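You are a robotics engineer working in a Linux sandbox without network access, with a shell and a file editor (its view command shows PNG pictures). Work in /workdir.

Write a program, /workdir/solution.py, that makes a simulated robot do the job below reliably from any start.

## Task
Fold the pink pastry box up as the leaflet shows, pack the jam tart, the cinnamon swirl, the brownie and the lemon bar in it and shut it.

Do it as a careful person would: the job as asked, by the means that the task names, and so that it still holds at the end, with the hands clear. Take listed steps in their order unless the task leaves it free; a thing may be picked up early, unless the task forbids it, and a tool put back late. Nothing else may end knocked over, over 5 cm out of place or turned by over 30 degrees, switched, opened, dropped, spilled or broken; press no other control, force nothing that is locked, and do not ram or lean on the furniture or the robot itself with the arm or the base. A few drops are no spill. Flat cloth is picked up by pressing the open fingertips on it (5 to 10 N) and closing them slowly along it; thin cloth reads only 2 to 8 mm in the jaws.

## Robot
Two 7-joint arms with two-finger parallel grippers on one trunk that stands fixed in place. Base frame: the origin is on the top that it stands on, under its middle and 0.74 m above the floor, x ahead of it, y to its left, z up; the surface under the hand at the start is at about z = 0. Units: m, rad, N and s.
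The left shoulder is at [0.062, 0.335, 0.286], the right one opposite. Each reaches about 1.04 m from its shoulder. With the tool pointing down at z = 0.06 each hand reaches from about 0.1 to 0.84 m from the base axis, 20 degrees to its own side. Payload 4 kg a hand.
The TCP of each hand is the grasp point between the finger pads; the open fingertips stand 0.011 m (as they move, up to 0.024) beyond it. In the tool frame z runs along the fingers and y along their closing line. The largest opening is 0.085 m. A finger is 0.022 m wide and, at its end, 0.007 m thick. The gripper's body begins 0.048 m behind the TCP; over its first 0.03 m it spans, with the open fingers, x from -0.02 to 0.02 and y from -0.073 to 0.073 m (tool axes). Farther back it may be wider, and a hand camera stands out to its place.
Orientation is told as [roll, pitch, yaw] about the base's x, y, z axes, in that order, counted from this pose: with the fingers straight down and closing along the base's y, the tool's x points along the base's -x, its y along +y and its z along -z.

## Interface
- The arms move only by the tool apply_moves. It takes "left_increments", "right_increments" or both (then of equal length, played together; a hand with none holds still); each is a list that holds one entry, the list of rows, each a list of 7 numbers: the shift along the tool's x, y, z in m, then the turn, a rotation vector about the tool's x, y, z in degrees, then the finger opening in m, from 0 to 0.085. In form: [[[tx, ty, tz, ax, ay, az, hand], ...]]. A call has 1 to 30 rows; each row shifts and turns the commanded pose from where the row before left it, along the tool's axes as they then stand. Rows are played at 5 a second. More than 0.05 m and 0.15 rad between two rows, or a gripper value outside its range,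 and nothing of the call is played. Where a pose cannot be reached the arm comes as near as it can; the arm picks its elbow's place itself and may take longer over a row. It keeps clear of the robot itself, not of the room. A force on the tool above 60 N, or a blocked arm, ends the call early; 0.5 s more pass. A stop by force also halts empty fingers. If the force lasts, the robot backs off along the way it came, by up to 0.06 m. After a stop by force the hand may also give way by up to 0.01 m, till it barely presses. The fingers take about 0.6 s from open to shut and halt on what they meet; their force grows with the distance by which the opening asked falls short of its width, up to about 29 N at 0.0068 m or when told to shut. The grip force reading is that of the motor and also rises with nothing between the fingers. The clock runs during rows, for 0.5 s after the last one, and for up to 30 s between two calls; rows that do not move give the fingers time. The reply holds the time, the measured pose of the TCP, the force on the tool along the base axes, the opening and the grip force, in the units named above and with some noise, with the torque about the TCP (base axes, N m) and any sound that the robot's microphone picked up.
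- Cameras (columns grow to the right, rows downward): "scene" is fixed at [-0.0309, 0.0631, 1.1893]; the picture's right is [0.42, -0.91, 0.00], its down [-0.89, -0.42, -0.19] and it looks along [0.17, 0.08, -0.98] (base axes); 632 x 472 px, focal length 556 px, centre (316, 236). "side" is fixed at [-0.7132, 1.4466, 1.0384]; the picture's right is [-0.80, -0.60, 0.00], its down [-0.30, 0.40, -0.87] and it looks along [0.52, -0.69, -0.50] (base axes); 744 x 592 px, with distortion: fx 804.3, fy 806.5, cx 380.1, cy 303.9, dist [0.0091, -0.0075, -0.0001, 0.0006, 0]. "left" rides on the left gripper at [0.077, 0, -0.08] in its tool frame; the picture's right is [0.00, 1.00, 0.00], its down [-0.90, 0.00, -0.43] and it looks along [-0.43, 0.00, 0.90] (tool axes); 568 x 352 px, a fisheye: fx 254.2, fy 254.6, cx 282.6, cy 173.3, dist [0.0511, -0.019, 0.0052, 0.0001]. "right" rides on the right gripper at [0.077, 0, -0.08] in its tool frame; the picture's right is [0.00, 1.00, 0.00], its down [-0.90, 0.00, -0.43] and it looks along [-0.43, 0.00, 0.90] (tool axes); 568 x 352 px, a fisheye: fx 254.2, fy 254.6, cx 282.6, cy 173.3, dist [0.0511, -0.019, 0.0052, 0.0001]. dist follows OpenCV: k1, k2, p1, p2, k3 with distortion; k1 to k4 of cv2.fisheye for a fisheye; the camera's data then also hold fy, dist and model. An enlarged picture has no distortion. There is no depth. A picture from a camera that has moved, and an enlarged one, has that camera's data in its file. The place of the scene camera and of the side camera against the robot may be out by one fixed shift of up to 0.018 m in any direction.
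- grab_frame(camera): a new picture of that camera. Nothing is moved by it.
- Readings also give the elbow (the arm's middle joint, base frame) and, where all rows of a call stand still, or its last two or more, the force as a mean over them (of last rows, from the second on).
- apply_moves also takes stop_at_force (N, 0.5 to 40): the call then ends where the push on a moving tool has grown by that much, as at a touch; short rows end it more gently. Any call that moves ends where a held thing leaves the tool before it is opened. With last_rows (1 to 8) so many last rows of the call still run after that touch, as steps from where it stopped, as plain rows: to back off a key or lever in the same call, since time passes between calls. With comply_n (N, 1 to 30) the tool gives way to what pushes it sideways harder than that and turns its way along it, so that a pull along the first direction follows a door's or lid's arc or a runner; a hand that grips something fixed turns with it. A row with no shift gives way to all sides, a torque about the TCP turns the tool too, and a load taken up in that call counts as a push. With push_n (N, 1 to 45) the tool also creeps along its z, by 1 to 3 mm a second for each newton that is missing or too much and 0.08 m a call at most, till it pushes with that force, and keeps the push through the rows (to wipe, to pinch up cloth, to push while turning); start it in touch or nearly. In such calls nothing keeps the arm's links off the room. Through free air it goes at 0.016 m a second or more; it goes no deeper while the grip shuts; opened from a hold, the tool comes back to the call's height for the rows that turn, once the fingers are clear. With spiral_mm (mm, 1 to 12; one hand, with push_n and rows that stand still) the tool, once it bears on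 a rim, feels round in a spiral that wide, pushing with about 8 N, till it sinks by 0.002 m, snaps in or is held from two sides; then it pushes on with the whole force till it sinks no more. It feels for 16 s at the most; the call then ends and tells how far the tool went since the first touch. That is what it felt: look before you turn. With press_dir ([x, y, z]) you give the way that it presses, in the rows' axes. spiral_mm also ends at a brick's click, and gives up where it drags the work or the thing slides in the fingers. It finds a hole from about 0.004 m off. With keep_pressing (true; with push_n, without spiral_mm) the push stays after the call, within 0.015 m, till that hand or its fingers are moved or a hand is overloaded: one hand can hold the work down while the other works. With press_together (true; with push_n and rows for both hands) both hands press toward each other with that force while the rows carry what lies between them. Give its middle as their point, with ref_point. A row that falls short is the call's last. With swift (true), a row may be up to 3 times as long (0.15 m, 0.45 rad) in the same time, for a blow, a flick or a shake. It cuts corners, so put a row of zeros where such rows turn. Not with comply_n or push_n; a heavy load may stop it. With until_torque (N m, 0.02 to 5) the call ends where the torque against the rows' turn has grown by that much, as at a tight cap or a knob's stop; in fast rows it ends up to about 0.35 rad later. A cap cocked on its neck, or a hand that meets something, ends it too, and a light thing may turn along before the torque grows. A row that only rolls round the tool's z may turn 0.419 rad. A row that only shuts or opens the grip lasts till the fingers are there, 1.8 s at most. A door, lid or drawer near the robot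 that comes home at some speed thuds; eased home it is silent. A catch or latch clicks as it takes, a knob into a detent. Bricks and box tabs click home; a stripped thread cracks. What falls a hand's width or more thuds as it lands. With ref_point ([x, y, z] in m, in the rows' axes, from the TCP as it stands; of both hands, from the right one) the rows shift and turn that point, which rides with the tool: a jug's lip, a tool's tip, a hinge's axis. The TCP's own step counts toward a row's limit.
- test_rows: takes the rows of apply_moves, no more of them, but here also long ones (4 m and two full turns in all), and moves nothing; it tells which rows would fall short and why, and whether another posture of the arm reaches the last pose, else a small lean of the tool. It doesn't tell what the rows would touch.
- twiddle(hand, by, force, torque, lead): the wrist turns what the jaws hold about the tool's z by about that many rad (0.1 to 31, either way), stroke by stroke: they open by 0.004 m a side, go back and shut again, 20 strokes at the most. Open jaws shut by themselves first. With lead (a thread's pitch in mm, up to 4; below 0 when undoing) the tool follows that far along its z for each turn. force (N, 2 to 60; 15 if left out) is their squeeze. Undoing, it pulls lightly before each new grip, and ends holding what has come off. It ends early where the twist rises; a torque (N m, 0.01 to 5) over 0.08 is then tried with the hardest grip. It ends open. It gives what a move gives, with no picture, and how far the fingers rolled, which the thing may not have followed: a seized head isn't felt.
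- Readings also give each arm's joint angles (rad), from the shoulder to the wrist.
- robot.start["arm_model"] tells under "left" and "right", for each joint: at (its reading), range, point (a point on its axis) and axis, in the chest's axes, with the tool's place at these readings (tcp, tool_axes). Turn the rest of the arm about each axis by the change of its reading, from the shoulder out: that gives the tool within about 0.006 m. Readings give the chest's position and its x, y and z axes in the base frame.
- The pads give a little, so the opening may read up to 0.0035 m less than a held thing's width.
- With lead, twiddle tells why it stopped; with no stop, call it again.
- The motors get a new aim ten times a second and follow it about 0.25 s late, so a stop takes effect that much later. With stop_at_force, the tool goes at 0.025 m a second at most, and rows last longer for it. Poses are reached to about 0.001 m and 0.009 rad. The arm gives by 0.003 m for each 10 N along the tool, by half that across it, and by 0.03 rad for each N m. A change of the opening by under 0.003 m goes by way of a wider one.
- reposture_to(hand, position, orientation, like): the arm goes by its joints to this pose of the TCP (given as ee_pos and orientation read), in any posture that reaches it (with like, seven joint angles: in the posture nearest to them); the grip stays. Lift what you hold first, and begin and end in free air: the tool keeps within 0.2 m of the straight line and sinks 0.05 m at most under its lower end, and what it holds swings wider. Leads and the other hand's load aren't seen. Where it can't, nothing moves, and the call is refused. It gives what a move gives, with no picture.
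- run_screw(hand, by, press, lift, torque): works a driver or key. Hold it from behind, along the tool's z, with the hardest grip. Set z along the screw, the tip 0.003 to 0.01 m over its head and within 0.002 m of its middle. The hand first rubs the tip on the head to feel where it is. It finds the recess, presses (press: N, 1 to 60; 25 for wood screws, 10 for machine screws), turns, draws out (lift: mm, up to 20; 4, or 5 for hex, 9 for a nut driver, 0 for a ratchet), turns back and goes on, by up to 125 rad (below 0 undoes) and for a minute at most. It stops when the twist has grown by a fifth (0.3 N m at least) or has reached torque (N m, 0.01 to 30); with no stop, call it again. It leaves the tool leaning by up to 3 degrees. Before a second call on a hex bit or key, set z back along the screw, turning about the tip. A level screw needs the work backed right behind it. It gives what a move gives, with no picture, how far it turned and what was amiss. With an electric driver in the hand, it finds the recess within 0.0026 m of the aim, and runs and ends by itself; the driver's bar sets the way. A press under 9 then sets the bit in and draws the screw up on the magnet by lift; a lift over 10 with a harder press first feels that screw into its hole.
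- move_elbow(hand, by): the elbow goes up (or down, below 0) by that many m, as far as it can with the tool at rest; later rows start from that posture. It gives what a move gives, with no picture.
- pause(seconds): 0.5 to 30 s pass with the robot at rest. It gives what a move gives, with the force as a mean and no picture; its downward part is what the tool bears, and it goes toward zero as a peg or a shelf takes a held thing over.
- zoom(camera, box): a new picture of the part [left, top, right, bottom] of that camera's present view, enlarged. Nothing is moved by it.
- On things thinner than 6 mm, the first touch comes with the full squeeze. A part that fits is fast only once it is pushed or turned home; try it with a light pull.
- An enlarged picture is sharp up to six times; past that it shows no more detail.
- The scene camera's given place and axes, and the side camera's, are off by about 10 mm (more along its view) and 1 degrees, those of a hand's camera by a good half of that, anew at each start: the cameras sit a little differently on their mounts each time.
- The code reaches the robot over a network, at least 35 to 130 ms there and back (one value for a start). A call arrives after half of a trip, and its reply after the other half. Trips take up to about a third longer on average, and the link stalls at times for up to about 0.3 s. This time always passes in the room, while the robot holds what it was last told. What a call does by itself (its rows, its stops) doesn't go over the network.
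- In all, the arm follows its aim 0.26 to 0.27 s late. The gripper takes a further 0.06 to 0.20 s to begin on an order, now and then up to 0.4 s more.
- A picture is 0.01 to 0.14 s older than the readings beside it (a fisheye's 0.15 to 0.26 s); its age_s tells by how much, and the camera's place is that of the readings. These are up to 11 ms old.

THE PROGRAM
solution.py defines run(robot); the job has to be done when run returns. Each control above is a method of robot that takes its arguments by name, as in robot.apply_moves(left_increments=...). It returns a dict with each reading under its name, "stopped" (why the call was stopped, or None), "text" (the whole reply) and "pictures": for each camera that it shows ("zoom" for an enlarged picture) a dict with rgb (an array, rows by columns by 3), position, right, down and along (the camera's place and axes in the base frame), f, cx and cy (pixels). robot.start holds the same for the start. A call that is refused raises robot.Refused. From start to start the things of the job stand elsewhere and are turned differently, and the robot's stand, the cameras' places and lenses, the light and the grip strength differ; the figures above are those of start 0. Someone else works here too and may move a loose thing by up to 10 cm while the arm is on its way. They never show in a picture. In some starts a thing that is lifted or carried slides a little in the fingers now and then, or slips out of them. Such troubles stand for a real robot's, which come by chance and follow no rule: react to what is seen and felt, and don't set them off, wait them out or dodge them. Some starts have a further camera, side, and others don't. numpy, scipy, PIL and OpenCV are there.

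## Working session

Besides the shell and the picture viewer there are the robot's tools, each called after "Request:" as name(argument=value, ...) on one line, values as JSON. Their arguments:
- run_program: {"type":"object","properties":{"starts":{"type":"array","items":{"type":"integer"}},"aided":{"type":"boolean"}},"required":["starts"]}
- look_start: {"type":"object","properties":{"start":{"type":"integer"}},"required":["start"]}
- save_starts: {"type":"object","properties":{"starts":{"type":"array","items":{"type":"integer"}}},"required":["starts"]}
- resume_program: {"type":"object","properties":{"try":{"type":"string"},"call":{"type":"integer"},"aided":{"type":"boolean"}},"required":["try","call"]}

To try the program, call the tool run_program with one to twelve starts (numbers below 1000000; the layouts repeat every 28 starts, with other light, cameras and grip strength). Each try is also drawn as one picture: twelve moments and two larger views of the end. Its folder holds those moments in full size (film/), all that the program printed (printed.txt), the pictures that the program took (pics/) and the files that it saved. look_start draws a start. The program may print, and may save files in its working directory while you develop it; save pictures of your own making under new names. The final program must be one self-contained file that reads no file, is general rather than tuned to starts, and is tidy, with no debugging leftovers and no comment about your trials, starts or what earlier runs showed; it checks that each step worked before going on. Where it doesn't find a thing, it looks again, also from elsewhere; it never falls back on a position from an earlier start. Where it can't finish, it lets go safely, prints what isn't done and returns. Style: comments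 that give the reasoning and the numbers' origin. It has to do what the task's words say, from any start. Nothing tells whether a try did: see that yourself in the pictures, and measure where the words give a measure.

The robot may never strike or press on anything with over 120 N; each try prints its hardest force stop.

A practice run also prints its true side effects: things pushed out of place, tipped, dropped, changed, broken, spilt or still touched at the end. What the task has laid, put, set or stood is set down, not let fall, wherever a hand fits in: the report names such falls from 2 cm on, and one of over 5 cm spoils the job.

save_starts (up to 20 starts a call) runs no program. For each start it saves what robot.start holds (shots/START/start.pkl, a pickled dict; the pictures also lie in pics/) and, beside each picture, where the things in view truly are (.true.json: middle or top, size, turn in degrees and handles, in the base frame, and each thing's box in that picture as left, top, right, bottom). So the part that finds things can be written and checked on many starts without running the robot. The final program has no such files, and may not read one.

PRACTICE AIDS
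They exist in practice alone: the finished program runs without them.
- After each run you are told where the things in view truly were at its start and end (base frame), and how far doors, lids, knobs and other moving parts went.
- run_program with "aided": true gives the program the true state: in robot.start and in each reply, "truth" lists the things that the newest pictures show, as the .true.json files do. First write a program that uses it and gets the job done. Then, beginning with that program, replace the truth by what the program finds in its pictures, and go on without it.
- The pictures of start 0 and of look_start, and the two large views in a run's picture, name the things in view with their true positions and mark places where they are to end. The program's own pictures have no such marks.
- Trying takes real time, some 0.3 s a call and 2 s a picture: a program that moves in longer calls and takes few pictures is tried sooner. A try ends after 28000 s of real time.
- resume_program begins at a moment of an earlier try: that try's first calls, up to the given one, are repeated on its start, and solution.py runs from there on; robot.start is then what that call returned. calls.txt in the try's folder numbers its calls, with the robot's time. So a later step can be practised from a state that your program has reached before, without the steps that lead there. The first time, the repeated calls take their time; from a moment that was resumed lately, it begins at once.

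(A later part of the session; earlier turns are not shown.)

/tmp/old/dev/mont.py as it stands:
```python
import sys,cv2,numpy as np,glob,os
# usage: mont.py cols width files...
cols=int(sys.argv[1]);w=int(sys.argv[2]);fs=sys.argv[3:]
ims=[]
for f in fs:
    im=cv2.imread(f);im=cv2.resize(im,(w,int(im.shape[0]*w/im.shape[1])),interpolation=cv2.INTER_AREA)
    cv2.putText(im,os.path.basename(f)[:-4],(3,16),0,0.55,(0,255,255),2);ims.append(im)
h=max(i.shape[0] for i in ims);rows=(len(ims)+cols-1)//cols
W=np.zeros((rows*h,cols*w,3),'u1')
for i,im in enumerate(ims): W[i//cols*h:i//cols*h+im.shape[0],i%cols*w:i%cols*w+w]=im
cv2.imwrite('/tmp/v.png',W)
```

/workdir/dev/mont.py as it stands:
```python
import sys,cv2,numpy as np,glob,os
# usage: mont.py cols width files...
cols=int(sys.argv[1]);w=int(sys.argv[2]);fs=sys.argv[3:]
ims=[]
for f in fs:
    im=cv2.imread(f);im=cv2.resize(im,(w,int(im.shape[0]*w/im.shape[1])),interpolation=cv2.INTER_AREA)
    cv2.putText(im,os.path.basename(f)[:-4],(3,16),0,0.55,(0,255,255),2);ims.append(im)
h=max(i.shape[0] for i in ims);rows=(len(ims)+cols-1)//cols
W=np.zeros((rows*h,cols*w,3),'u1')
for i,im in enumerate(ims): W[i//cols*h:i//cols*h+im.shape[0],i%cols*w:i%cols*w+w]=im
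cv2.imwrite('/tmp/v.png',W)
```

```bash
cd /workdir && cat src/f_folds.py
```

```text
# ---------------------------------------------------------------------------- the folds

def peak_for(rest):
    """Card springs back: bent to an angle for some seconds, it rests at 0.65 of it less 8.5."""
    return (rest + 8.5) / 0.65


def holds_at(*spots):
    """Ways to stand a fingertip on one of the spots of the card."""
    return [fingertip((*spot, CARD + FINGER_HALF_WIDTH * abs(heading(lean)[1])), face, lean)[None]
            for spot in spots for lean in (0, 12, -12, 22, -22) for face in range(0, 360, 45)]


class Fold:
    """A job for two hands, told in the box frame. The holder's fingertip pins the box as one of
    holds has it, in line with the worker's push, or the blank would spin. Each of paths is one
    way for the worker. result has the angles to expect; the first is checked against least,
    by a camera above the spot vantage, from where the panel stands out against the table."""

    HOLD_FORCE = 15   # with friction of 0.4 to 0.5 on both faces, this bears the worker's 5 N twice over
    REHEARSED = 30    # so many poses of the path are tested beforehand, with the holder in place

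    def __init__(self, holds, paths, result, least, vantage):
        self.holds, self.paths, self.result, self.least, self.vantage = holds, paths, result, least, vantage
        self.panel = next(iter(result))
        # Pressing the lid to the table rears the tray up, by the back wall's angle.
        self.pins_lid = holds[0][0, Y] > PANELS["lid"][1][0][1]

    def options(self, job):
        """Both hands hover, the holder sinks, the worker sinks, works and rises, the holder rises.
        Holds are left out in which the hand would touch the worker or a wall that stands. From
        the lid's wings, which a touch would splay, it keeps as far again as it may be misplaced."""
        angles, height = job.box.angles, job.hover_height()
        walls = border_points((0, 0, 0), changed(angles, [INDEX["back wall"], INDEX["lid"]], 0))
        walls = walls[walls[:, 2] > 20]
        angles[INDEX[self.panel]] = max(angles[INDEX[self.panel]], 25)
        angles[INDEX["base"]] = self.pins_lid * angles[INDEX["back wall"]]
        for path in self.paths:
            first, last = changed(path[[0, -1]], Z, height)
            work, holds = np.array([first, first, *path, last, last]), []
            few = np.r_[0, 1, np.linspace(2, len(path) + 1, 9).round().astype(int), -2, -1]
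            for hold in self.holds:
                run = hold[np.minimum(np.arange(-2, len(work) - 2).clip(0), len(hold) - 1)]
                run[[0, -1], Z] = height
                balls = hand_balls(run)
                to_walls = (length(balls[1, :, None] - walls) - RADII[HAND, None]).min(initial=np.inf)
                to_walls -= 5 * self.pins_lid
                gap = min(gap_between(balls, hand_balls(work)).min(), to_walls if len(hold) == 1 else np.inf)
                if gap > 0:
                    holds.append((5 * max(0, 10 - gap) + 8 * max(0, abs(hold[0, LEAN]) - 12), run[few]))
            for arm in job.arms:
                yield Option(arm, work[few], holds, angles, 0, (self, path))

    def outcomes(self, box):
        """What may come of a try, in steps from the result back to how the box is now."""
        return [{name: angle + share * (box.angle(name) - angle) for name, angle in self.result.items()}
                for share in np.linspace(0, 1, 6)]

    def done(self, job):
        return job.box.angle(self.panel) >= self.least

    def try_harder(self, box):
        """Called when the fold has fallen short of least."""


class PushUp(Fold):
    """Lift a flat panel's edge by friction, then push the panel up and over with the shut fingers."""

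    GUARD = 14   # a crease takes 5 N at the most
    LIFT = ((0, 15, 5), (15, 35, 5), (35, 55, 5))   # stretches of the edge's arc, and the push on it in each

    def __init__(self, holds, hinge, out, radius, result, least, dwell=8):
        self.hinge, self.out, self.radius, self.dwell = np.array(hinge, float), out, radius, dwell
        # From within, a panel that is half up has the outline of a flat one; so that is seen from without.
        half_up = len(result) == 1 and max(result.values()) < 55
        super().__init__(holds, [], result, least, self.hinge + (30 if half_up else -70) * heading(out))
        self.plan(peak_for(result[self.panel]))

    def at(self, away, height):
        return front_edge((*(self.hinge + away * heading(self.out)), height), self.out + 180)

    def plan(self, peak):
        self.peak, r = min(peak, 165), self.radius
        arc = [self.at(*(0.74 * r * heading(a) + (0, CARD / 2) + CARD / 2 * heading(a - 90)))
               for a in np.linspace(50, self.peak, 9)]
        # A level push would jam on an edge that is lifted so little, so the finger rises with it.
        ramp_up = [self.at(a * r, b * r) for a, b in ((0.97, 0.06), (0.83, 0.28), (0.66, 0.45))]
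        self.set_strokes([self.at(r + 7, 3), *ramp_up, *arc], [*arc[-2:2:-1], self.at(r + 7, 0.7 * r)])

    def set_strokes(self, *strokes):
        """The worker's path, in runs of poses; it dwells between them, for the crease to set."""
        path = np.vstack(strokes)
        self.paths, self.dwells = [path, flipped(path)], np.cumsum([len(stroke) for stroke in strokes[:-1]])

    def try_harder(self, box):
        if box.angle(self.panel) > 0.7 * self.least:
            self.plan(self.peak + (self.result[self.panel] - box.angle(self.panel)) / 0.65)

    def lying(self, box):
        # From 20 degrees on, the finger's path meets the edge well above the finger's end.
        return box.angle(self.panel) < 20

    def lift_edge(self, job, worker, start):
        """Stand beside the edge, press on it and take it along an arc to 55 degrees, from where
        it springs back to about 25. An edge that gives way to the finger is up already."""
        out = np.append(heading(self.out + job.box.place[2]), 0)
        worker.touch_down(0)
        edge = job.in_base(self.at(self.radius, 0))
        for _ in range(3):
            beyond = (worker.pose - edge)[:3] @ out
            if not worker.feel(-out * (beyond + 9), 5):
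                return
            if (worker.pose - edge)[:3] @ out < 3:
                break
        worker.play([worker.pose] * 3, push=-5 * out)
        for first, last, push in self.LIFT:
            # Rows of 1.6 mm let the push keep up. The first push is level, lest it lift off.
            job.swing(worker, out, self.radius, first, last, -push, 1.6, (first + last) / 2 if first else 0)
        job.move(worker, [changed(start, Z, start[Z] + 0.8 * self.radius)], step=15, settle=True)

    def begin(self, job, worker, stroke):
        """Do the part of the first stroke that needs special care, and return the rest."""
        return stroke

    def perform(self, job, holder, worker, path):
        job.descend(worker, path[0])
        if self.lying(job.box):
            self.lift_edge(job, worker, path[0])
            job.move(worker, path[:1], step=15)
        first, *strokes, retreat = np.split(path, self.dwells)
        for stroke in [self.begin(job, worker, first), *strokes]:
            job.move(worker, stroke, step=8, guard=self.GUARD)
            job.link.wait(self.dwell)
        job.move(worker, retreat, step=15)


class RaiseFront(PushUp):
    """The front wall is three panels in a row, which all bend as their far edge is pushed up.
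    The two creases of its top are only 5 mm apart, and whichever gives first takes nearly all of
    a fold. That must be the outer one, or the inner wall ends up too high for its slots. So the
    first stroke ends with the finger's flat end on the wall's top, which bends that crease alone.
    The second stands the wall itself up, so that the inner wall will clear the ears."""

    GUARD = 30
    # The creases give way at about 35 degrees. A push of 5 N along the card then loads both alike,
    # and a lighter one leaves the outer crease with the greater moment.
    LIFT = ((0, 15, 5), (15, 30, 5), (30, 55, 3))

    def __init__(self):
        super().__init__(holds_at((0, 55)), (0, -124), -90, 55,
                         {"front wall": 50, "wall top": 52, "inner wall": 8}, 40)

    def plan(self, peak):
        first = [(-186, 2), (-162, 30), (-135, 50), (-110, 66), (-85, 74), (-60, 78), (-45, 74), (-52, 68),
                 (-58, 60), (-58, 53)]
        second = [(-55, 78), (-140, 78), (-140, 22), (-112, 22), (-88, 34), (-67, 38)]
        self.peak = peak
        self.set_strokes(*([front_edge((0, v, z), 90) for v, z in way] for way in (first, second, [(-135, 38)])))

    def lying(self, box):
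        return sum(map(box.angle, self.result)) < 32

    def begin(self, job, worker, stroke):
        """This edge springs back to 10 degrees, where a stiff push would jam and buckle the inner crease.
        So the finger leans on it lightly, and rises along the chord of its arc from there to 45."""
        inward = -np.append(heading(self.out + job.box.place[2]), 0)
        worker.feel(9 * inward, 3)
        chord = worker.line([worker.pose + np.append(13 * inward + 28 * UP, np.zeros(3))], 1.6)
        worker.play([worker.pose] * 3 + chord, push=3.5 * inward)
        return stroke[2:]


class RollFront(Fold):
    """With open fingers, stand the front wall up, take the inner wall over the ears and down, and
    squeeze it home. A hard squeeze would hold its two tabs up by friction; light ones, each with
    a stroke downward, work them into their slots. A push on the wall's top then clicks them in."""

    # v of the inner and of the outer finger, and the height of their ends. The way in depends on
    # how the front stands: just raised, sprung back from an earlier try, or upright but loose.
    RAISED = [(-135, -195, 65), (-92, -152, 76), (-56, -116, 77), (-42, -108, 68), (-38, -104, 54), (-34, -98, 44)]
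    SPRUNG = [(-46, -116, 33), (-26, -94, 42), (-12, -80, 48), (-2, -69, 49), (-34, -69, 47)]
    OVER = [(-34, -70, 44), (-36, -69, 28), (-42, -69, 17)]
    SQUEEZE = [(-48, -68.5, 18), (-64, -68.5, 18), (-64, -68.5, 13), (-48, -68.5, 13)]

    def __init__(self):
        result = {"front wall": 90, "wall top": 88, "inner wall": 91, "right side": 89.5, "left side": 89.5,
                  "right front ear": 90, "left front ear": 90}
        super().__init__(holds_at((0, 55)), [], result, 80, (0, -20))
        self.clicked = False

    @staticmethod
    def straddle(way, face):
        return np.array([fingertip((0, (inner + outer) / 2, z), face, grip=inner - outer) for inner, outer, z in way])

    def options(self, job):
        bent = job.box.angle("wall top") + job.box.angle("inner wall")
        way = (self.RAISED + self.OVER if bent < 80 else self.SPRUNG + self.OVER if bent < 160 else [])
        self.paths = [self.straddle(way + self.SQUEEZE, face) for face in (0, 180)]
        return super().options(job)

    def perform(self, job, holder, worker, path):
        clicks, face = job.link.clicks, path[0, YAW]
        squeeze, top = self.straddle(self.SQUEEZE, face), fingertip((0, -64.5, WALL + 12), face)
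        job.descend(worker, path[0])
        for pose in path[1:-len(squeeze)]:
            job.move(worker, [pose], step=6, guard=25)
        for _ in range(3):
            for pose in [*squeeze] * 3:
                job.move(worker, [pose], step=2, settle=True)
            job.move(worker, [changed(top, GRIP, squeeze[0, GRIP])], settle=True)
            worker.set_jaws(0)
            worker.feel(-14 * UP, 3)
            worker.press(15)
            self.clicked = job.link.clicks > clicks
            if self.clicked:
                return
            if worker.tip()[2] < WALL - 2:
                break
            job.move(worker, [top, changed(top, GRIP, squeeze[0, GRIP])], settle=True)
            job.move(worker, squeeze[:1], step=5, guard=10)
        raise Trouble("the tabs have not clicked")

    def outcomes(self, box):
        sprung = ((89, 75, 105), (44, 30, 5), (48, 42, 28), (45, 52, 48), (50, 52, 65))
        return [self.result] + [{**dict.fromkeys(self.result, 85), **dict(zip(self.result, a))} for a in sprung]

    def done(self, job):
        if self.clicked:
            job.box.expect_angles(self.result, 0.7)   # locked, all of these are rigid
        return self.clicked


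class FoldEar(Fold):
    """Sweep an ear round its upright crease. sign is +1 on the right, end +1 at the back. At the
    front the side is not locked yet and would give way to a high push, so there the hand turns
    with the ear, leans back and touches with its very tip, low down. At the back the fingers
    reach in only so far that their joints pass over the ear, and may face any way."""

    def __init__(self, sign, end):
        self.sign, self.end = sign, end
        name = f"{'right' if sign > 0 else 'left'} {'back' if end > 0 else 'front'} ear"
        spots = [(-45, 50), (-25, 50)] if end < 0 else [(-45, 10), (-45, -12), (-22, -25)]
        # A back ear that stands out by 10 degrees jams the rising back wall, so those go past square.
        rest, least = (86, 74) if end < 0 else (93, 83)
        super().__init__(holds_at(*np.multiply(spots, (sign, 1))), [], {name: rest}, least, (35 * sign, 40 * end))
        # The sweep leaves the side leaning out by some 12 degrees, with the ear's tip raised into
        # the inner wall's way. Pushed upright once, it stays within 5 degrees.
        way = ((100, -95, 15), (108, -62, 30), (108, -45, 36), (81, -45, 36), (100, -45, 36))
        self.nudge = [front_edge((u * sign, v, z), -90 - 90 * sign, 12) for u, v, z in way]
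        self.plan(peak_for(rest))

    def at(self, angle, face, outside=0):
        sense = self.sign * self.end
        along = 90 * self.end + sense * angle
        push = along + 90 * sense
        spot = (81 * self.sign, 64.5 * self.end) + 38 * heading(along) - (1 + outside) * heading(push)
        if face is None:
            return front_edge((*spot, 12), push, 12)
        girth = abs(heading(push - face)) @ (FINGER_HALF_WIDTH, 13)   # the shut fingers are 22 by 26
        return fingertip((*(spot - girth * heading(push)), 26), face)

    def plan(self, peak):
        self.peak, self.paths = min(peak, 162), []
        for face in [None] if self.end < 0 else range(0, 180, 45):
            sweep = [self.at(angle, face) for angle in np.linspace(0, self.peak, 21)]
            path = np.array([self.at(0, face, 22), *sweep, *sweep[-2:6:-1], *(self.nudge if self.end < 0 else [])])
            self.paths += [path, flipped(path)]

    def try_harder(self, box):
        if box.angle(self.panel) > 0.7 * self.least:
            self.plan(self.peak + 8)

    def perform(self, job, holder, worker, path):
        job.descend(worker, path[0])
        job.move(worker, path[1:22], step=6, guard=16)
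        job.link.wait(8)
        job.move(worker, path[22:], step=12)


class RaiseBack(Fold):
    """Take the raised flap between the fingers and swing lid and back wall up as one, pulling
    outward so that the crease between them stays straight. That crease must stay stiff until
    the end, or the lid folds instead of lifting the wall. The lid is then laid back, for its
    wings are folded lying and the box is packed from above."""

    RADIUS = 181   # from the back crease to the flap's
    # The pull comes to lift the tray about its front edge. The holder stands half as far from
    # that edge, so its push outweighs the pull twice over.
    PULL, HOLD_FORCE = 4.5, 20

    def __init__(self, holds, top, end, flap):
        self.top, self.end, self.swung = top, end, False
        arc = [(67, 44) + self.RADIUS * heading(a) for a in (top / 3, 2 * top / 3, top, top / 2, end)]
        way = [(260, 24, 60), (256, 30, 40), (249, 42, 12), (248.5, 44, 0)] + [(v, z, 0) for v, z in arc]
        paths = [np.array([(0, v, z, face, 0, grip) for v, z, grip in way], float) for face in (0, 180)]
        # No part of the holder may be where the lid comes to stand.
        holds = [hold for hold in holds if (hand_balls(hold)[..., 1] + RADII[HAND]).max() < 58]
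        super().__init__(holds, paths, {"back wall": 15, "flap": flap}, 0, (0, 130))

    def perform(self, job, holder, worker, path):
        job.descend(worker, path[0])
        job.move(worker, path[1:4], step=3)
        worker.set_jaws(0)
        if not 0.9 < worker.jaws() < 5:
            raise Trouble("the flap is not between the fingers")
        out = np.append(heading(90 + job.box.place[2]), 0)
        for first in range(0, self.top, 15):
            job.swing(worker, out, self.RADIUS, first, first + 15, self.PULL, 8, first + 7.5)
        job.link.wait(6 if self.end else 3)
        self.swung = worker.jaws() > 0.9
        for first in range(self.top, self.end, -15):
            job.swing(worker, out, self.RADIUS, first, first - 15, self.PULL, 8, first - 7.5)
        worker.set_jaws(40)

    def done(self, job):
        return self.swung


class LiftLid(RaiseBack):
    """To shut the lid, a finger must get under its end. If a fallen pastry has pressed it to the
    table, the back wall is bent up once more, but only halfway, which spares the flap's fold."""

    PULL = 2.5   # the holder has to stand on the front wall now, where it bears less

    def __init__(self):
        super().__init__([np.array([Shut.at_front(-62, WALL + CARD)] * 2)], 45, 15, 62)

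    def done(self, job):
        return job.box.angle("back wall") + 0.7 * job.box.angle("lid") > 9


class Shut(Fold):
    """The worker gets behind the lid and swings it up and over, while the holder stands on the
    front wall. The holder then bends the flap in past that wall, and the lid is pressed home.
    The flap, sprung outward, keeps it shut by rubbing on the wall."""

    HOLD_FORCE, REHEARSED = 12, 9
    # Angles of back wall and lid, how far below the lid's end the finger is, and its lean.
    RISE = [(16, 4, 38, 15), (24, 6, 32, 15), (35, 8, 26, 15), (48, 10, 22, 15), (62, 10, 24, 15),
            (76, 10, 30, 15), (88, 10, 37, 14)]

    def __init__(self):
        rise = [(67, 0) + WALL * heading(wall) + 127 * heading(wall + lid) - below * heading(90 - lean)
                for wall, lid, below, lean in self.RISE]
        self.rise = [front_edge((0, 268, 12), -90, 12), front_edge((0, 244, 12), -90, 15)]
        self.rise += [front_edge((0, *spot), -90, way[3]) for spot, way in zip(rise, self.RISE)]
        path = np.array(self.rise + [self.on_lid(45, 90), self.on_lid(62, 50), self.on_lid(95, 60)])
        hold = np.array([self.at_front(-62, WALL + CARD)] * len(self.rise) + [self.at_front(-105, 66)])
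        super().__init__([hold], [path], {"lid": 92, "back wall": 88, "flap": 87}, 85, (0, -40))

    @staticmethod
    def at_front(v, z):
        return front_edge((0, v, z), 90, 12)

    @staticmethod
    def on_lid(angle, radius):
        spot = (67, WALL + 1.5) + radius * heading(90 + angle) + CARD / 2 * heading(angle)
        return front_edge((0, *spot), -90, 14)

    def perform(self, job, holder, worker, path):
        job.descend(worker, path[0])
        job.move(worker, path[1:2], step=5)
        job.move(worker, self.rise[2:], step=8, guard=16)
        job.move(worker, [self.on_lid(a, 90) for a in (15, 30, 38)], step=4, guard=16)
        job.move(holder, [self.at_front(-64, 62), self.at_front(-105, 66)], settle=True)
        job.move(worker, [self.on_lid(*spot) for spot in ((45, 90), (52, 85), (58, 70), (62, 50))], step=4)
        job.move(holder, [self.at_front(*spot) for spot in ((-85, 66), (-75, 62), (-65, 59), (-57, 58))], step=3)
        job.move(worker, [self.on_lid(a, 50) for a in range(66, 83, 4)], step=2)
        job.move(holder, [self.at_front(-75, 62), self.at_front(-105, 80)])
        job.move(worker, [self.on_lid(86, 60)], step=3)
        worker.play(worker.line([job.in_base(self.on_lid(95, 60))], 2), stop_at_force=8)
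        job.link.wait(4)


def leaflet_steps():
    """The leaflet's steps 2 to 8, each a set of folds that may be done in any order."""
    def side(sign, name):
        result = {f"{name} side": 87, f"{name} front ear": -4, f"{name} back ear": -4}
        return PushUp(holds_at((-58 * sign, 0), (-42 * sign, 0)), (81 * sign, 0), 90 - 90 * sign, 54, result, 78)

    def wing(sign, name):
        # A wing has 3.4 mm of play to the side wall, so below 86 degrees its edge would land on that.
        holds = holds_at(*[(-u * sign, 190) for u in (55, 39, 32)])
        return PushUp(holds, (77.6 * sign, 200), 90 - 90 * sign, 45.4, {f"{name} wing": 92}, 87)

    hands = ((1, "right"), (-1, "left"))
    wings = [wing(*hand) for hand in hands]
    # The flap is first bent just enough to serve as a handle. Later it is left short of square,
    # since its spring is what holds the lid shut.
    handle = PushUp(holds_at((0, 160)), (0, 248), 90, 46, {"flap": 45}, 30, dwell=3)
    flap = PushUp(holds_at((0, 140)), (0, 248), 90, 46, {"flap": 68}, 61)
    return [("put up the sides", [side(*hand) for hand in hands]),
            ("fold in the front ears", [FoldEar(sign, -1) for sign, _ in hands]),
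            ("raise the front wall", [RaiseFront()]),
            ("lock the inner wall", [RollFront()]),
            ("fold in the back ears", [FoldEar(sign, 1) for sign, _ in hands]),
            ("get hold of the lid", [handle]),
            ("raise the back wall", [RaiseBack(holds_at((0, 0), (-25, 0), (25, 0)), 90, 0, 38)]),
            ("fold the lid's wings", list(wings)),
            ("fold the lid's flap", [flap]),
            ("square up the wings, if they have given way", wings)]
```

```bash
cd /workdir && cat src/g_job.py
```

```text
# ---------------------------------------------------------------------------- the job

class Job:
    TRIES = 6
    DRAG_FORCE = 12
    # Overlapping views of the table in the arms' reach, from opposed yaws so that they also
    # calibrate the cameras. The first two draw the hands back from the wall, not yet mapped.
    SURVEY = [("right", 280, -330, 70), ("left", 260, 110, 10), ("right", 400, -230, 180),
              ("right", 280, -420, 280), ("left", 400, 100, 180), ("left", 300, 150, 270)]

    # What has been handled since the box was last inspected: the spot from above which it is
    # best seen, the panel, and the fold angles that may have come of it.
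    NO_DOUBT = ((0, 40), "base", [{}])

    def __init__(self, robot):
        self.link = Link(robot)
        self.arms = [Arm(self.link, side) for side in SHOULDERS]
        self.room, self.box = Room(), Tracker()
        self.planner = Planner(self.room, self.box, self.arms)
        self.hover_height = self.planner.hover_height
        self.pastries = order_of_packing()
        self.doubt = self.NO_DOUBT

    # -- moving the hands

    def in_base(self, poses):
        return in_base(poses, self.box.place)

    def move(self, arm, poses, **how):
        arm.go(*self.in_base(poses), **how)

    def hover(self, pose):
        """The pose, in the base frame, above a pose of the box frame."""
        return changed(self.in_base(pose), Z, self.hover_height())

    def descend(self, arm, pose):
        arm.sink(self.in_base(pose))

    def swing(self, arm, out, radius, first, last, force, step, force_angle):
        """Go on along an arc whose radius has risen from out by first degrees, pushing along it."""
        def spoke(angle):
            return np.array([out, UP]).T @ heading(angle)

        angles = np.linspace(first, last, int(np.radians(abs(last - first)) * radius / step) + 2)
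        path = [arm.pose + np.append(radius * (spoke(a) - spoke(first)), np.zeros(3)) for a in angles[1:]]
        if not arm.play(path, push=force * spoke(force_angle)):
            raise Trouble(f"the {arm.side} hand was stopped on its arc")

    def travel(self, arm, goal, make_room=True):
        other = self.planner.other(arm)
        crowded = make_room and gap_between(arm.balls(goal), other.present_balls()) < 25
        route = None if crowded else self.planner.hand_route(arm, goal)
        if route is None and make_room:
            self.park(other)
            route = self.planner.hand_route(arm, goal)
        if route is None:
            raise OutOfReach(f"the {arm.side} hand has no clear way")
        arm.go(*route, settle=True)
        arm.straighten(roomy=goal[Z] >= HIGH and not arm.load and arm.slack(goal, self.room)[2] > 110)

    def park(self, arm):
        """Put a hand up and out to its own side, where the other arm never needs to be."""
        aside = np.array([240, 120 * np.sign(arm.shoulder[1])])
        yaw = bearing(aside) + np.clip(arm.roll(arm.pose), 60, 300)
        self.travel(arm, np.array([*(arm.shoulder[:2] + aside), HIGH + 80, yaw, 0, arm.pose[GRIP]]), make_room=False)

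    def untangle(self):
        """Park both hands. An arm that is too twisted even for that is first straightened where it is."""
        for arm in self.arms:
            try:
                self.park(arm)
            except OutOfReach:
                arm.work_free(HIGH)
                arm.straighten(roomy=True)
                self.park(arm)

    def clear_way(self, arm, poses):
        """Park the other hand if it is near the poses that this one is about to go through."""
        other = self.planner.other(arm)
        if gap_between(arm.balls(poses), other.present_balls()).min() < 40:
            self.park(other)

    def set_down(self, arm, poses, leeway=10):
        """Lower the pastry in the hand until it stands, which it should at one of poses, and let it
        go. It may have slid down in the fingers by the leeway; anything higher is an obstacle."""
        for pose in poses:
            arm.sink(changed(pose, Z, pose[Z] + PASTRY_HEIGHT + 6))
            for _ in range(4):
                if arm.pose[Z] > pose[Z] + 1:
                    arm.feel(UP * (pose[Z] - 2 - arm.pose[Z]), 2.5)
            if arm.pose[Z] < pose[Z] + leeway:
                break
        else:
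            raise Trouble("the pastry has landed on something")
        arm.unload()
        arm.set_jaws(min(85, arm.jaws() + 6))
        arm.rise(self.hover_height())

    def put_back(self, arm):
        """Return the pastry in a hand to where it was taken, or else lower it where it is."""
        take = arm.load.taken
        with contextlib.suppress(Trouble):
            arm.rise(self.hover_height())
            self.travel(arm, changed(take, Z, self.hover_height()))
            self.set_down(arm, [take], PASTRY_HEIGHT)
        if arm.load:
            arm.unload()
            arm.feel(UP * (take[Z] - SLATE_TOP - arm.pose[Z]), 4)

    def let_go(self):
        """Get both hands off the box, whatever they were doing."""
        for arm in self.arms:
            with contextlib.suppress(Trouble):
                if arm.load:
                    self.put_back(arm)
                if arm.jaws() > 0.9 and arm.read("gripper_force") > 3:
                    arm.set_jaws(min(85, arm.jaws() + 20))
        for arm in sorted(self.arms, key=lambda arm: -arm.pose[Z]):
            with contextlib.suppress(Trouble):
                arm.work_free(max(self.hover_height(), arm.pose[Z] + 50 * (arm.pose[Z] < 250)))
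        self.box.expect_angles({"base": 0}, 0.01)

    # -- looking

    def view(self, arm):
        picture = self.link.call("grab_frame", camera=arm.side)["pictures"][arm.side]
        return View(picture, arm.side, self.box.mount(arm.side), laden=any(a.load for a in self.arms))

    def views_of(self, spot, target, height):
        """Pictures from above spot, for as long as they are asked for: first from height, then
        from higher up and from other sides."""
        used = []
        for height in (height, HIGH, HIGH, HIGH):
            arm, pose = self.planner.viewpoint(spot, target, height, used)
            self.travel(arm, pose)
            used.append(pose)
            yield self.view(arm)

    def survey(self):
        """Map the table, and find the blank, the slate and the pastries. If something is not
        found, the pictures are taken again from farther out, and then from farther in."""
        for arm in self.arms:
            arm.rise(Room.CLUTTER_HEIGHT + 50)
            arm.straighten(roomy=False)
        views = []
        for outward in (0, 140, -70):
            for side, x, y, yaw in self.SURVEY:
                arm, y = self.arms[list(SHOULDERS).index(side)], y + outward * np.sign(y)
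                if not arm.sighted:
                    # The other hand stands in, as far across as it reaches.
                    arm, y = self.planner.other(arm), np.clip(y, -130, 130)
                with contextlib.suppress(Trouble):
                    self.travel(arm, np.array([x, y, HIGH, yaw, 0, 0.0]))
                    views.append(self.view(arm))
            if views and self.box.explain(views, search=(Room.GRID, np.arange(-180, 180, 4))):
                if self.room.learn(views, [placed(piece.corners, self.box.place) for piece in PIECES]):
                    # Nothing counts as the slate unless pastries lie on it.
                    if sum(pastry.locate(views, self.room.slate, 100, SLATE_TOP, cell=2) for pastry in self.pastries):
                        return
        print("The blank or the slate is not in sight.")
        raise GiveUp

    def find_slate(self):
        for view in self.views_of(self.room.slate, self.room.slate, 260):
            if self.room.measure_slate([view]):
                for pastry in self.pastries:
                    pastry.seen = pastry.locate([view], self.room.slate, 100, SLATE_TOP, cell=2)
                return
        raise Trouble("the slate is not in sight")

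    def look(self, *arms):
        """Measure the box again from where the hands are. Returns how far it has moved."""
        before, views = self.box.place, [self.view(arm) for arm in arms if arm.sighted]
        if views and not self.box.explain(views):
            raise Trouble("the box is not as it was")
        return length((self.box.place - before)[:2])

    def found_in(self, views):
        """Whether pictures show the box as it may be, in its place or else, by the last, somewhere near."""
        x, y, yaw = self.box.place
        near = (Map((x - 420, y - 420), (x + 420, y + 420), 4), yaw + np.arange(-60, 61, 4))
        return self.box.explain(views, self.doubt[2]) or self.box.explain(views[-1:], self.doubt[2], near)

    def inspect(self):
        """Find out where the box is and how far it is folded. One picture is believed only if it
        plainly shows what was hoped for; two folds can have the same outline from one place."""
        vantage, panel, outcomes = self.doubt
        self.box.expect_place(self.box.place, 3)
        before, views = copy.deepcopy(self.box), []
        hoped = outcomes[0].get(panel, self.box.angle(panel))
        spot, target = (placed(point, self.box.place) for point in (vantage, PIECES[INDEX[panel]].corners[:2].mean(0)))
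        for view in self.views_of(spot, target, self.hover_height() + 30):
            views.append(view)
            self.box.become(before)
            if self.found_in(views):
                if len(views) > 1 or (self.box.spread(panel) < 4 and abs(self.box.angle(panel) - hoped) < 12):
                    return
        raise Trouble("the box is not in sight")

    # -- moving the box

    def stand_on_blank(self, arm, pose):
        self.travel(arm, changed(pose, Z, HOVER))
        arm.go(changed(pose, Z, pose[Z] + 14), settle=True)
        arm.touch_down(CARD)
        arm.press(self.DRAG_FORCE, keep=True)

    def free_blank(self, origins):
        """The slate may lie on the blank's edge, and is too heavy for the card to be drawn from
        under it. origins holds the slate's first place for as long as that is so."""
        def caught():
            return self.planner.off_slate(border_points(self.box.place, self.box.angles)) < 1

        if caught():
            arm, poses = self.planner.shove(origins[0])
            self.stand_on_blank(arm, poses[0])
            for change in np.diff(poses, axis=0):
                arm.play([arm.pose + change] * 2, push=-self.DRAG_FORCE * UP)
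            arm.go(arm.pose + (0, 0, 6, 0, 0, -8))
            arm.rise(HOVER)
            self.find_slate()
            self.inspect()
            if caught():
                raise Trouble("the slate still lies on the blank")
        origins.clear()

    def drag(self, route):
        """A fingertip grips the card a little better than the table does."""
        arm, (start, end) = self.planner.stroke(route)
        self.clear_way(arm, np.linspace(start, end, 5))
        self.stand_on_blank(arm, start)
        shift = changed(end - start, Z, 0)
        arm.play(arm.line([arm.pose + shift], 8), push=-self.DRAG_FORCE * UP)
        arm.rise(HOVER + 50)
        self.box.expect_place(self.box.place + np.append(0.8 * shift[:2], 0), 12)
        if not (arm.sighted and self.found_in([self.view(arm)])):
            self.inspect()

    def carry(self, route):
        arm, grip, places = self.planner.leg(route)
        self.clear_way(arm, in_base(grip, places))
        self.travel(arm, self.hover(grip))
        if self.look(arm) > 10:
            return
        self.descend(arm, grip)
        arm.set_jaws(0)
        if not 0.9 < arm.jaws() < 9:
            raise Trouble("no wall is between the fingers")
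        arm.go(*in_base(changed(grip, GRIP, 0), places[1:]), step=12, settle=True)
        arm.set_jaws(grip[GRIP])
        arm.rise(self.hover_height())
        self.box.expect_place(places[-1], 3)
        self.look(arm)

    def bring_box(self, options):
        """Slide the box to a place where one of the options can be done, and return that one
        with its run of holds."""
        for _ in range(14):
            option, holds, route = self.planner.choose(options)
            if len(route) == 1:
                return option, holds
            (self.carry if self.planner.grips() else self.drag)(route)
        raise Trouble("the box does not follow the hand")

    # -- the steps

    def pin(self, holder, hold, fold):
        """Stand the holder's fingertip on the card, and leave it pressing."""
        self.descend(holder, hold + np.append(5 * UP, np.zeros(3)))
        for _ in range(2):
            holder.press(fold.HOLD_FORCE, keep=True)
            if abs(holder.pose[Z] - hold[Z]) < 3:
                break
        else:
            raise Trouble("the holder has not landed where it should")
        if fold.pins_lid:
            self.box.expect_angles({"base": self.box.angle("back wall")}, 2)
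        # The push can drag the box along by 2 or 3 mm.
        self.box.expect_place(self.box.place, 2)

    def fold(self, folds):
        """Try one of the folds, and take it off the list if it has come out well."""
        if not any(fold.done(self) for fold in folds):
            option, holds = self.bring_box([option for fold in folds for option in fold.options(self)])
            worker, holder, hold = option.arm, self.planner.other(option.arm), holds[1]
            fold, path = option.tag
            self.travel(holder, self.hover(hold))
            if gap_between(worker.balls(self.hover(path[0])), holder.present_balls()) < 0:
                raise OutOfReach("the hands are in each other's way")
            self.travel(worker, self.hover(path[0]), make_room=False)
            if self.look(worker, holder) > 12:
                return
            self.pin(holder, hold, fold)
            if self.look(worker, holder) > 8:
                raise Trouble("the box has slid under the holder")
            if not worker.reaches(self.in_base(path[:fold.REHEARSED])):
                raise OutOfReach(f"the {worker.side} arm would fall short")
            self.doubt = (fold.vantage, fold.panel, fold.outcomes(self.box))
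            fold.perform(self, holder, worker, path)
            self.box.expect_angles(fold.result, 5)
            for arm in (worker, holder):
                arm.rise(self.hover_height())
            self.box.expect_angles({"base": 0}, 0.01)
            self.inspect()
            if not fold.done(self):
                fold.try_harder(self.box)
                raise Trouble(f"the {fold.panel} stands at only {self.box.angle(fold.panel):.0f} degrees")
        self.doubt = self.NO_DOUBT
        folds[:] = [fold for fold in folds if not fold.done(self)]

    def surroundings(self, pastry):
        others = [other for other in self.pastries if other is not pastry and other.place is not None]
        return Surroundings(pastry, others, self.planner)

    def find_pastry(self, pastry):
        """Look for it where it was last known to be, then on the slate, then in the box. A shadow
        beside the card can pass for chocolate, so the search goes on unless a finer match agrees."""
        pastry.seen = False
        for spot in [spot for spot in (pastry.place, self.room.slate, self.box.place) if spot is not None]:
            for view in itertools.islice(self.views_of(spot, spot, 260), 2):
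                self.room.measure_slate([view])
                if pastry.locate([view], spot, 150, SLATE_TOP, cell=2):
                    if pastry.locate([view], pastry.place, 15, self.surroundings(pastry).foot):
                        return
        if not pastry.seen:
            raise Trouble(f"the {pastry.name} is not in sight")

    def pick(self, pastry, arm, take):
        """Pick a pastry up, about as planned in take. A hand that cannot see has the other look."""
        planned, width = pastry.place, take[GRIP]
        pastry.missed.append((arm, take))
        take = changed(take, GRIP, width + Surroundings.SPARE)
        if not arm.sighted:
            self.find_pastry(pastry)
        self.travel(arm, changed(take, Z, self.hover_height()))
        there = not arm.sighted or pastry.locate([self.view(arm)], planned, 25, pastry.foot)
        pastry.seen, (shift, turn) = False, pastry.offset(planned)
        # Beyond that, the grasp may no longer have the room that it was planned with.
        if not there or length(shift) > 15 or abs(turn) > 20:
            raise Trouble(f"the {pastry.name} is not where it was")
        arm.sink(take + (*shift, 0, turn, 0, 0))
        # Asking for 4 mm less than its width squeezes it with 6 to 11 N.
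        arm.set_jaws(width - 4)
        arm.go(arm.pose, settle=True)
        if abs(arm.jaws() - width) > 2.8:
            raise Trouble(f"the {pastry.name} is not between the fingers")
        arm.load, pastry.taken, pastry.missed = pastry, arm.pose, []
        arm.rise(self.hover_height())

    def rescue(self, pastry):
        """A pastry that lies tilted, on the card or hard by the robot cannot be gripped so that it
        fits its slot. It is first taken, by whatever grasp there is, to where it lies flat and free."""
        arm, take, put = self.surroundings(pastry).into_the_open()
        self.pick(pastry, arm, take)
        put[YAW:] = arm.pose[YAW:]
        self.travel(arm, changed(put, Z, self.hover_height()))
        self.set_down(arm, [put], np.inf)
        self.inspect()
        self.find_pastry(pastry)

    def place(self, pastry):
        option, _ = self.bring_box(list(self.surroundings(pastry).into_slot()))
        arm = option.arm
        self.pick(pastry, arm, option.tag)
        put = changed(option.poses[0], GRIP, arm.pose[GRIP])
        self.travel(arm, self.hover(put))
        if self.look(arm) > 10:
            raise Trouble("the box has been moved")
        # The slots leave 5 to 7 mm between pastries. One that meets a neighbour's top is tried farther off.
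        packed = self.pastries[:self.pastries.index(pastry)]
        away = np.append(heading(bearing(sum((pastry.slot - other.slot for other in packed), 0 * UP))), np.zeros(4))
        self.set_down(arm, self.in_base(put + np.outer((0, 3, 6), away)))
        # The hand has felt it stand there, which holds unless a picture shows it elsewhere.
        pastry.place, view = pastry.slot_in(self.box), self.view(arm)
        if not self.box.explain([view]):
            self.inspect()
        pastry.locate([view], pastry.place, 30, CARD)
        if pastry.misfit(self.box) > 12 or pastry.fouls_wing(self.box):
            raise Trouble(f"the {pastry.name} has missed its slot")

    def pack(self, pastries):
        """Put the first of the pastries in its slot, and take it off the list."""
        pastry = pastries[0]
        for packed in set(self.pastries) - set(pastries):
            packed.place, packed.foot = packed.slot_in(self.box), CARD
        # A pastry that falls on the lid presses it to the table: the tray rears up, or the back crease opens.
        wall = self.box.angle("back wall")
        self.doubt = ((0, 100), "base", [{"base": a, "back wall": b} for a, b in ((0, wall), (wall, wall), (0, 2))])
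        if not pastry.seen:
            self.find_pastry(pastry)
        if pastry.misfit(self.box) > 5:
            if self.surroundings(pastry).awkward():
                self.rescue(pastry)
            self.box.expect_angles({"base": 0}, 0.01)
            self.room.move_slate(self.room.slate, [stray.place for stray in pastries if stray.foot == 0])
            self.place(pastry)
        self.doubt = self.NO_DOUBT
        pastries.remove(pastry)

    def attempt(self, what, step, items):
        """Call step until it has worked off all the items, each within so many tries."""
        self.planner.failed.clear()
        failures, lost, cramped = 0, False, False
        while items:
            try:
                if cramped:
                    self.untangle()
                if lost:
                    self.inspect()
                count, lost, cramped = len(items), False, False
                step(items)
                failures *= len(items) == count
            except Trouble as trouble:
                failures, lost, cramped = failures + 1, True, isinstance(trouble, OutOfReach)
                print(f"While trying to {what}: {trouble}.")
                self.let_go()
                if failures == self.TRIES:
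                    raise GiveUp from trouble
                if failures > (1 if cramped else 2):
                    self.planner.failed.append(self.box.place)

    def run(self):
        steps = [(what, self.fold, folds) for what, folds in leaflet_steps()]
        steps += [("pack the pastries", self.pack, list(self.pastries)),
                  ("get under the lid", self.fold, [LiftLid()]), ("shut the lid", self.fold, [Shut()])]
        try:
            self.survey()
            steps.insert(0, ("free the blank", self.free_blank, [self.room.slate]))
            while steps:
                self.attempt(*steps[0])
                steps.pop(0)
            print("The box is folded, packed and shut.")
        except (GiveUp, Trouble):
            print("Not done: " + "; ".join(step[0] for step in steps) + ".")
        self.let_go()


def run(robot):
    Job(robot).run()
```

```bash
cd /workdir && sed -n 340,396p runs/078_start349/calls.txt | tr '\n' ';'; python3 dev/mont.py 3 568 runs/078_start349/pics/{341_right,344_right,345_left,349_right,350_left,359_left,362_left,370_right,371_left}.png
```

```text
340 730.5 s apply_moves;341 732.3 s apply_moves;342 734.1 s apply_moves;343 735.9 s apply_moves;344 737.6 s apply_moves;345 739.2 s apply_moves;346 740.9 s apply_moves;347 745.0 s apply_moves;348 745.0 s grab_frame;349 754.7 s apply_moves;350 754.8 s grab_frame;351 756.4 s apply_moves;352 759.0 s apply_moves;353 760.1 s apply_moves;354 762.8 s apply_moves;355 764.0 s apply_moves;356 765.6 s apply_moves;357 765.6 s grab_frame;358 769.3 s apply_moves;359 771.0 s reposture_to;360 775.9 s apply_moves;361 777.4 s move_elbow;362 780.8 s apply_moves;363 780.9 s grab_frame;364 781.0 s grab_frame;365 782.6 s apply_moves;366 785.8 s apply_moves;367 787.6 s apply_moves;368 787.7 s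 grab_frame;369 787.8 s grab_frame;370 788.1 s test_rows;371 789.5 s apply_moves;372 792.9 s apply_moves;373 794.4 s apply_moves;374 796.1 s apply_moves;375 797.3 s apply_moves;376 799.5 s apply_moves;377 802.1 s apply_moves;378 804.7 s apply_moves;379 806.1 s apply_moves;380 807.3 s apply_moves;381 812.3 s apply_moves;382 820.9 s pause;383 823.4 s apply_moves;384 824.8 s apply_moves;385 826.4 s apply_moves;386 834.0 s apply_moves;387 835.0 s apply_moves;388 835.1 s grab_frame;389 846.2 s apply_moves;390 849.7 s reposture_to;391 853.3 s apply_moves;392 854.6 s move_elbow;393 854.6 s grab_frame;394 856.2 s apply_moves;395 858.8 s apply_moves;396 859.8 s apply_moves;
```

View /tmp/v.png

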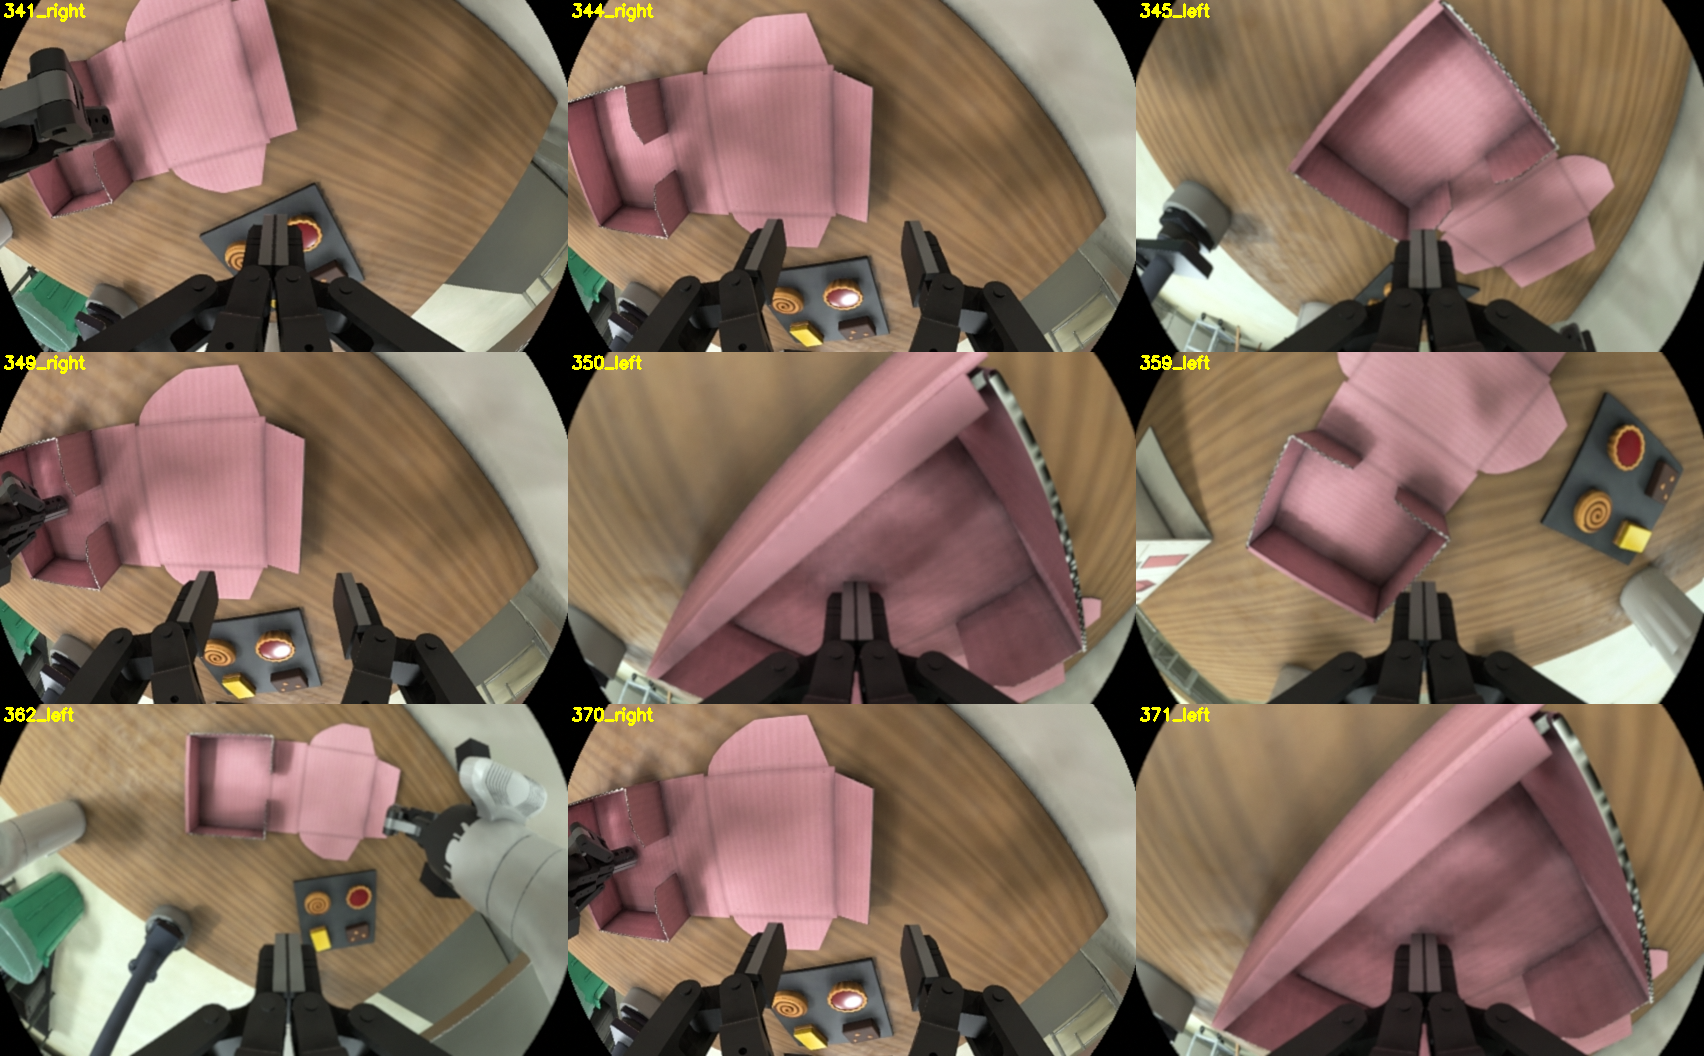

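```bash
cd /workdir && sed -n 295,348p runs/078_start349/calls.txt | tr '\n' ';'; echo; cat dev/build.sh; ls dev; for f in 349_right 370_right 344_right 365_right; do cat runs/078_start349/pics/$f.json | tr -d '\n ' | cut -c1-400; echo; done
```

```text
295 659.2 s apply_moves;296 659.2 s grab_frame;297 662.4 s apply_moves;298 663.8 s apply_moves;299 663.9 s grab_frame;300 664.0 s grab_frame;301 665.6 s apply_moves;302 668.8 s apply_moves;303 670.6 s apply_moves;304 670.7 s grab_frame;305 670.8 s grab_frame;306 671.0 s test_rows;307 672.5 s apply_moves;308 676.0 s apply_moves;309 678.5 s apply_moves;310 679.8 s apply_moves;311 681.4 s apply_moves;312 683.0 s apply_moves;313 687.0 s apply_moves;314 687.1 s grab_frame;315 690.4 s apply_moves;316 690.5 s grab_frame;317 693.9 s apply_moves;318 695.1 s apply_moves;319 695.2 s grab_frame;320 695.3 s grab_frame;321 696.9 s apply_moves;322 700.1 s apply_moves;323 701.9 s apply_moves;324 702.0 s grab_frame;325 702.1 s grab_frame;326 702.4 s test_rows;327 703.8 s apply_moves;328 707.4 s apply_moves;329 709.8 s apply_moves;330 710.6 s apply_moves;331 712.4 s apply_moves;332 714.2 s apply_moves;333 716.0 s apply_moves;334 717.8 s apply_moves;335 719.6 s apply_moves;336 721.4 s apply_moves;337 725.0 s pause;338 726.9 s apply_moves;339 728.7 s apply_moves;340 730.5 s apply_moves;341 732.3 s apply_moves;342 734.1 s apply_moves;343 735.9 s apply_moves;344 737.6 s apply_moves;345 739.2 s apply_moves;346 740.9 s apply_moves;347 745.0 s apply_moves;348 745.0 s grab_frame;
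#!/bin/bash
# build.sh final | build.sh "PYTHON SETTINGS"
cd /workdir
if [ "$1" = final ]; then cat src/?_*.py > solution.py; else (cat src/?_*.py; echo; echo "$1"; cat dev/hooks.py; [ -n "$2" ] && cat $2) > solution.py; fi
python3 -m py_compile solution.py && wc -l solution.py
bel.py
build.sh
corners.py
e1.py
e10.py
e11.py
e12.py
e13.py
e14.py
e15.py
e16.py
e17.py
e18.py
e19.py
e2.py
e3.py
e3a.py
e4.py
e5.py
e6.py
e7.py
e8.py
e9.py
ed.py
gaps.py
grasp_map.py
hooks.py
inhand.py
kin.py
last.sh
layout.py
layout2.py
lg.sh
lib.py
lib0.py
lib1.py
looks.py
mk.sh
mock.py
mock_extra.py
mock_rescue.py
mockall.sh
mont.py
p1.py
pcol.py
plan_at.py
ploc.py
post.py
probe_state.py
rb_stats.py
recs.py
replay.py
rf2.sh
rf_stats.py
rooms.py
rooms0.pkl
s1.py
show.sh
shut_stats.py
slots.py
solution_056.py
solution_062.py
solution_065.py
solution_067.py
solution_077.py
src_044
src_050
src_054
src_055
src_056
src_060
src_061
src_064
src_065
src_067
src_077
sum.sh
sv.py
sv_all.py
vb.sh
vis.py
x1.py
x2.py
x_drop.py
x_reach.py
x_shut.py
x_stuck.py
{"position":[0.5485,-0.1112,0.229],"right":[0.5658,-0.8246,-0.0018],"down":[-0.7427,-0.5107,0.4332],"along":[-0.3581,-0.2438,-0.9013],"f":254.2,"cx":282.6,"cy":173.3,"fy":254.6,"dist":[0.0511,-0.019,0.0052,0.0001],"model":"fisheye","age_s":0.171}

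{"position":[0.5438,-0.1086,0.2293],"right":[0.5596,-0.8287,0.003],"down":[-0.7472,-0.503,0.4344],"along":[-0.3586,-0.2454,-0.9007],"f":254.2,"cx":282.6,"cy":173.3,"fy":254.6,"dist":[0.0511,-0.019,0.0052,0.0001],"model":"fisheye","age_s":0.167}

{"position":[0.5487,-0.111,0.2288],"right":[0.5663,-0.8242,-0.002],"down":[-0.7422,-0.5111,0.4335],"along":[-0.3583,-0.2441,-0.9011],"f":254.2,"cx":282.6,"cy":173.3,"fy":254.6,"dist":[0.0511,-0.019,0.0052,0.0001],"model":"fisheye","age_s":0.187}

{"position":[0.5439,-0.1086,0.2291],"right":[0.5593,-0.8289,0.0028],"down":[-0.7473,-0.5028,0.4346],"along":[-0.3589,-0.2452,-0.9006],"f":254.2,"cx":282.6,"cy":173.3,"fy":254.6,"dist":[0.0511,-0.019,0.0052,0.0001],"model":"fisheye","age_s":0.16}
```

```bash
cd /workdir && cat > solution.py <<'EOF'
def run(robot):
    print(robot.start["stopped"])
    print(robot.start["text"])
    for cam in ("right", "scene"):
        robot.grab_frame(camera=cam)
    try:
        robot.grab_frame(camera="side")
    except robot.Refused as e:
        print(e)
    print(robot.pause(seconds=1)["text"])
EOF
```

```text
(no output)
```

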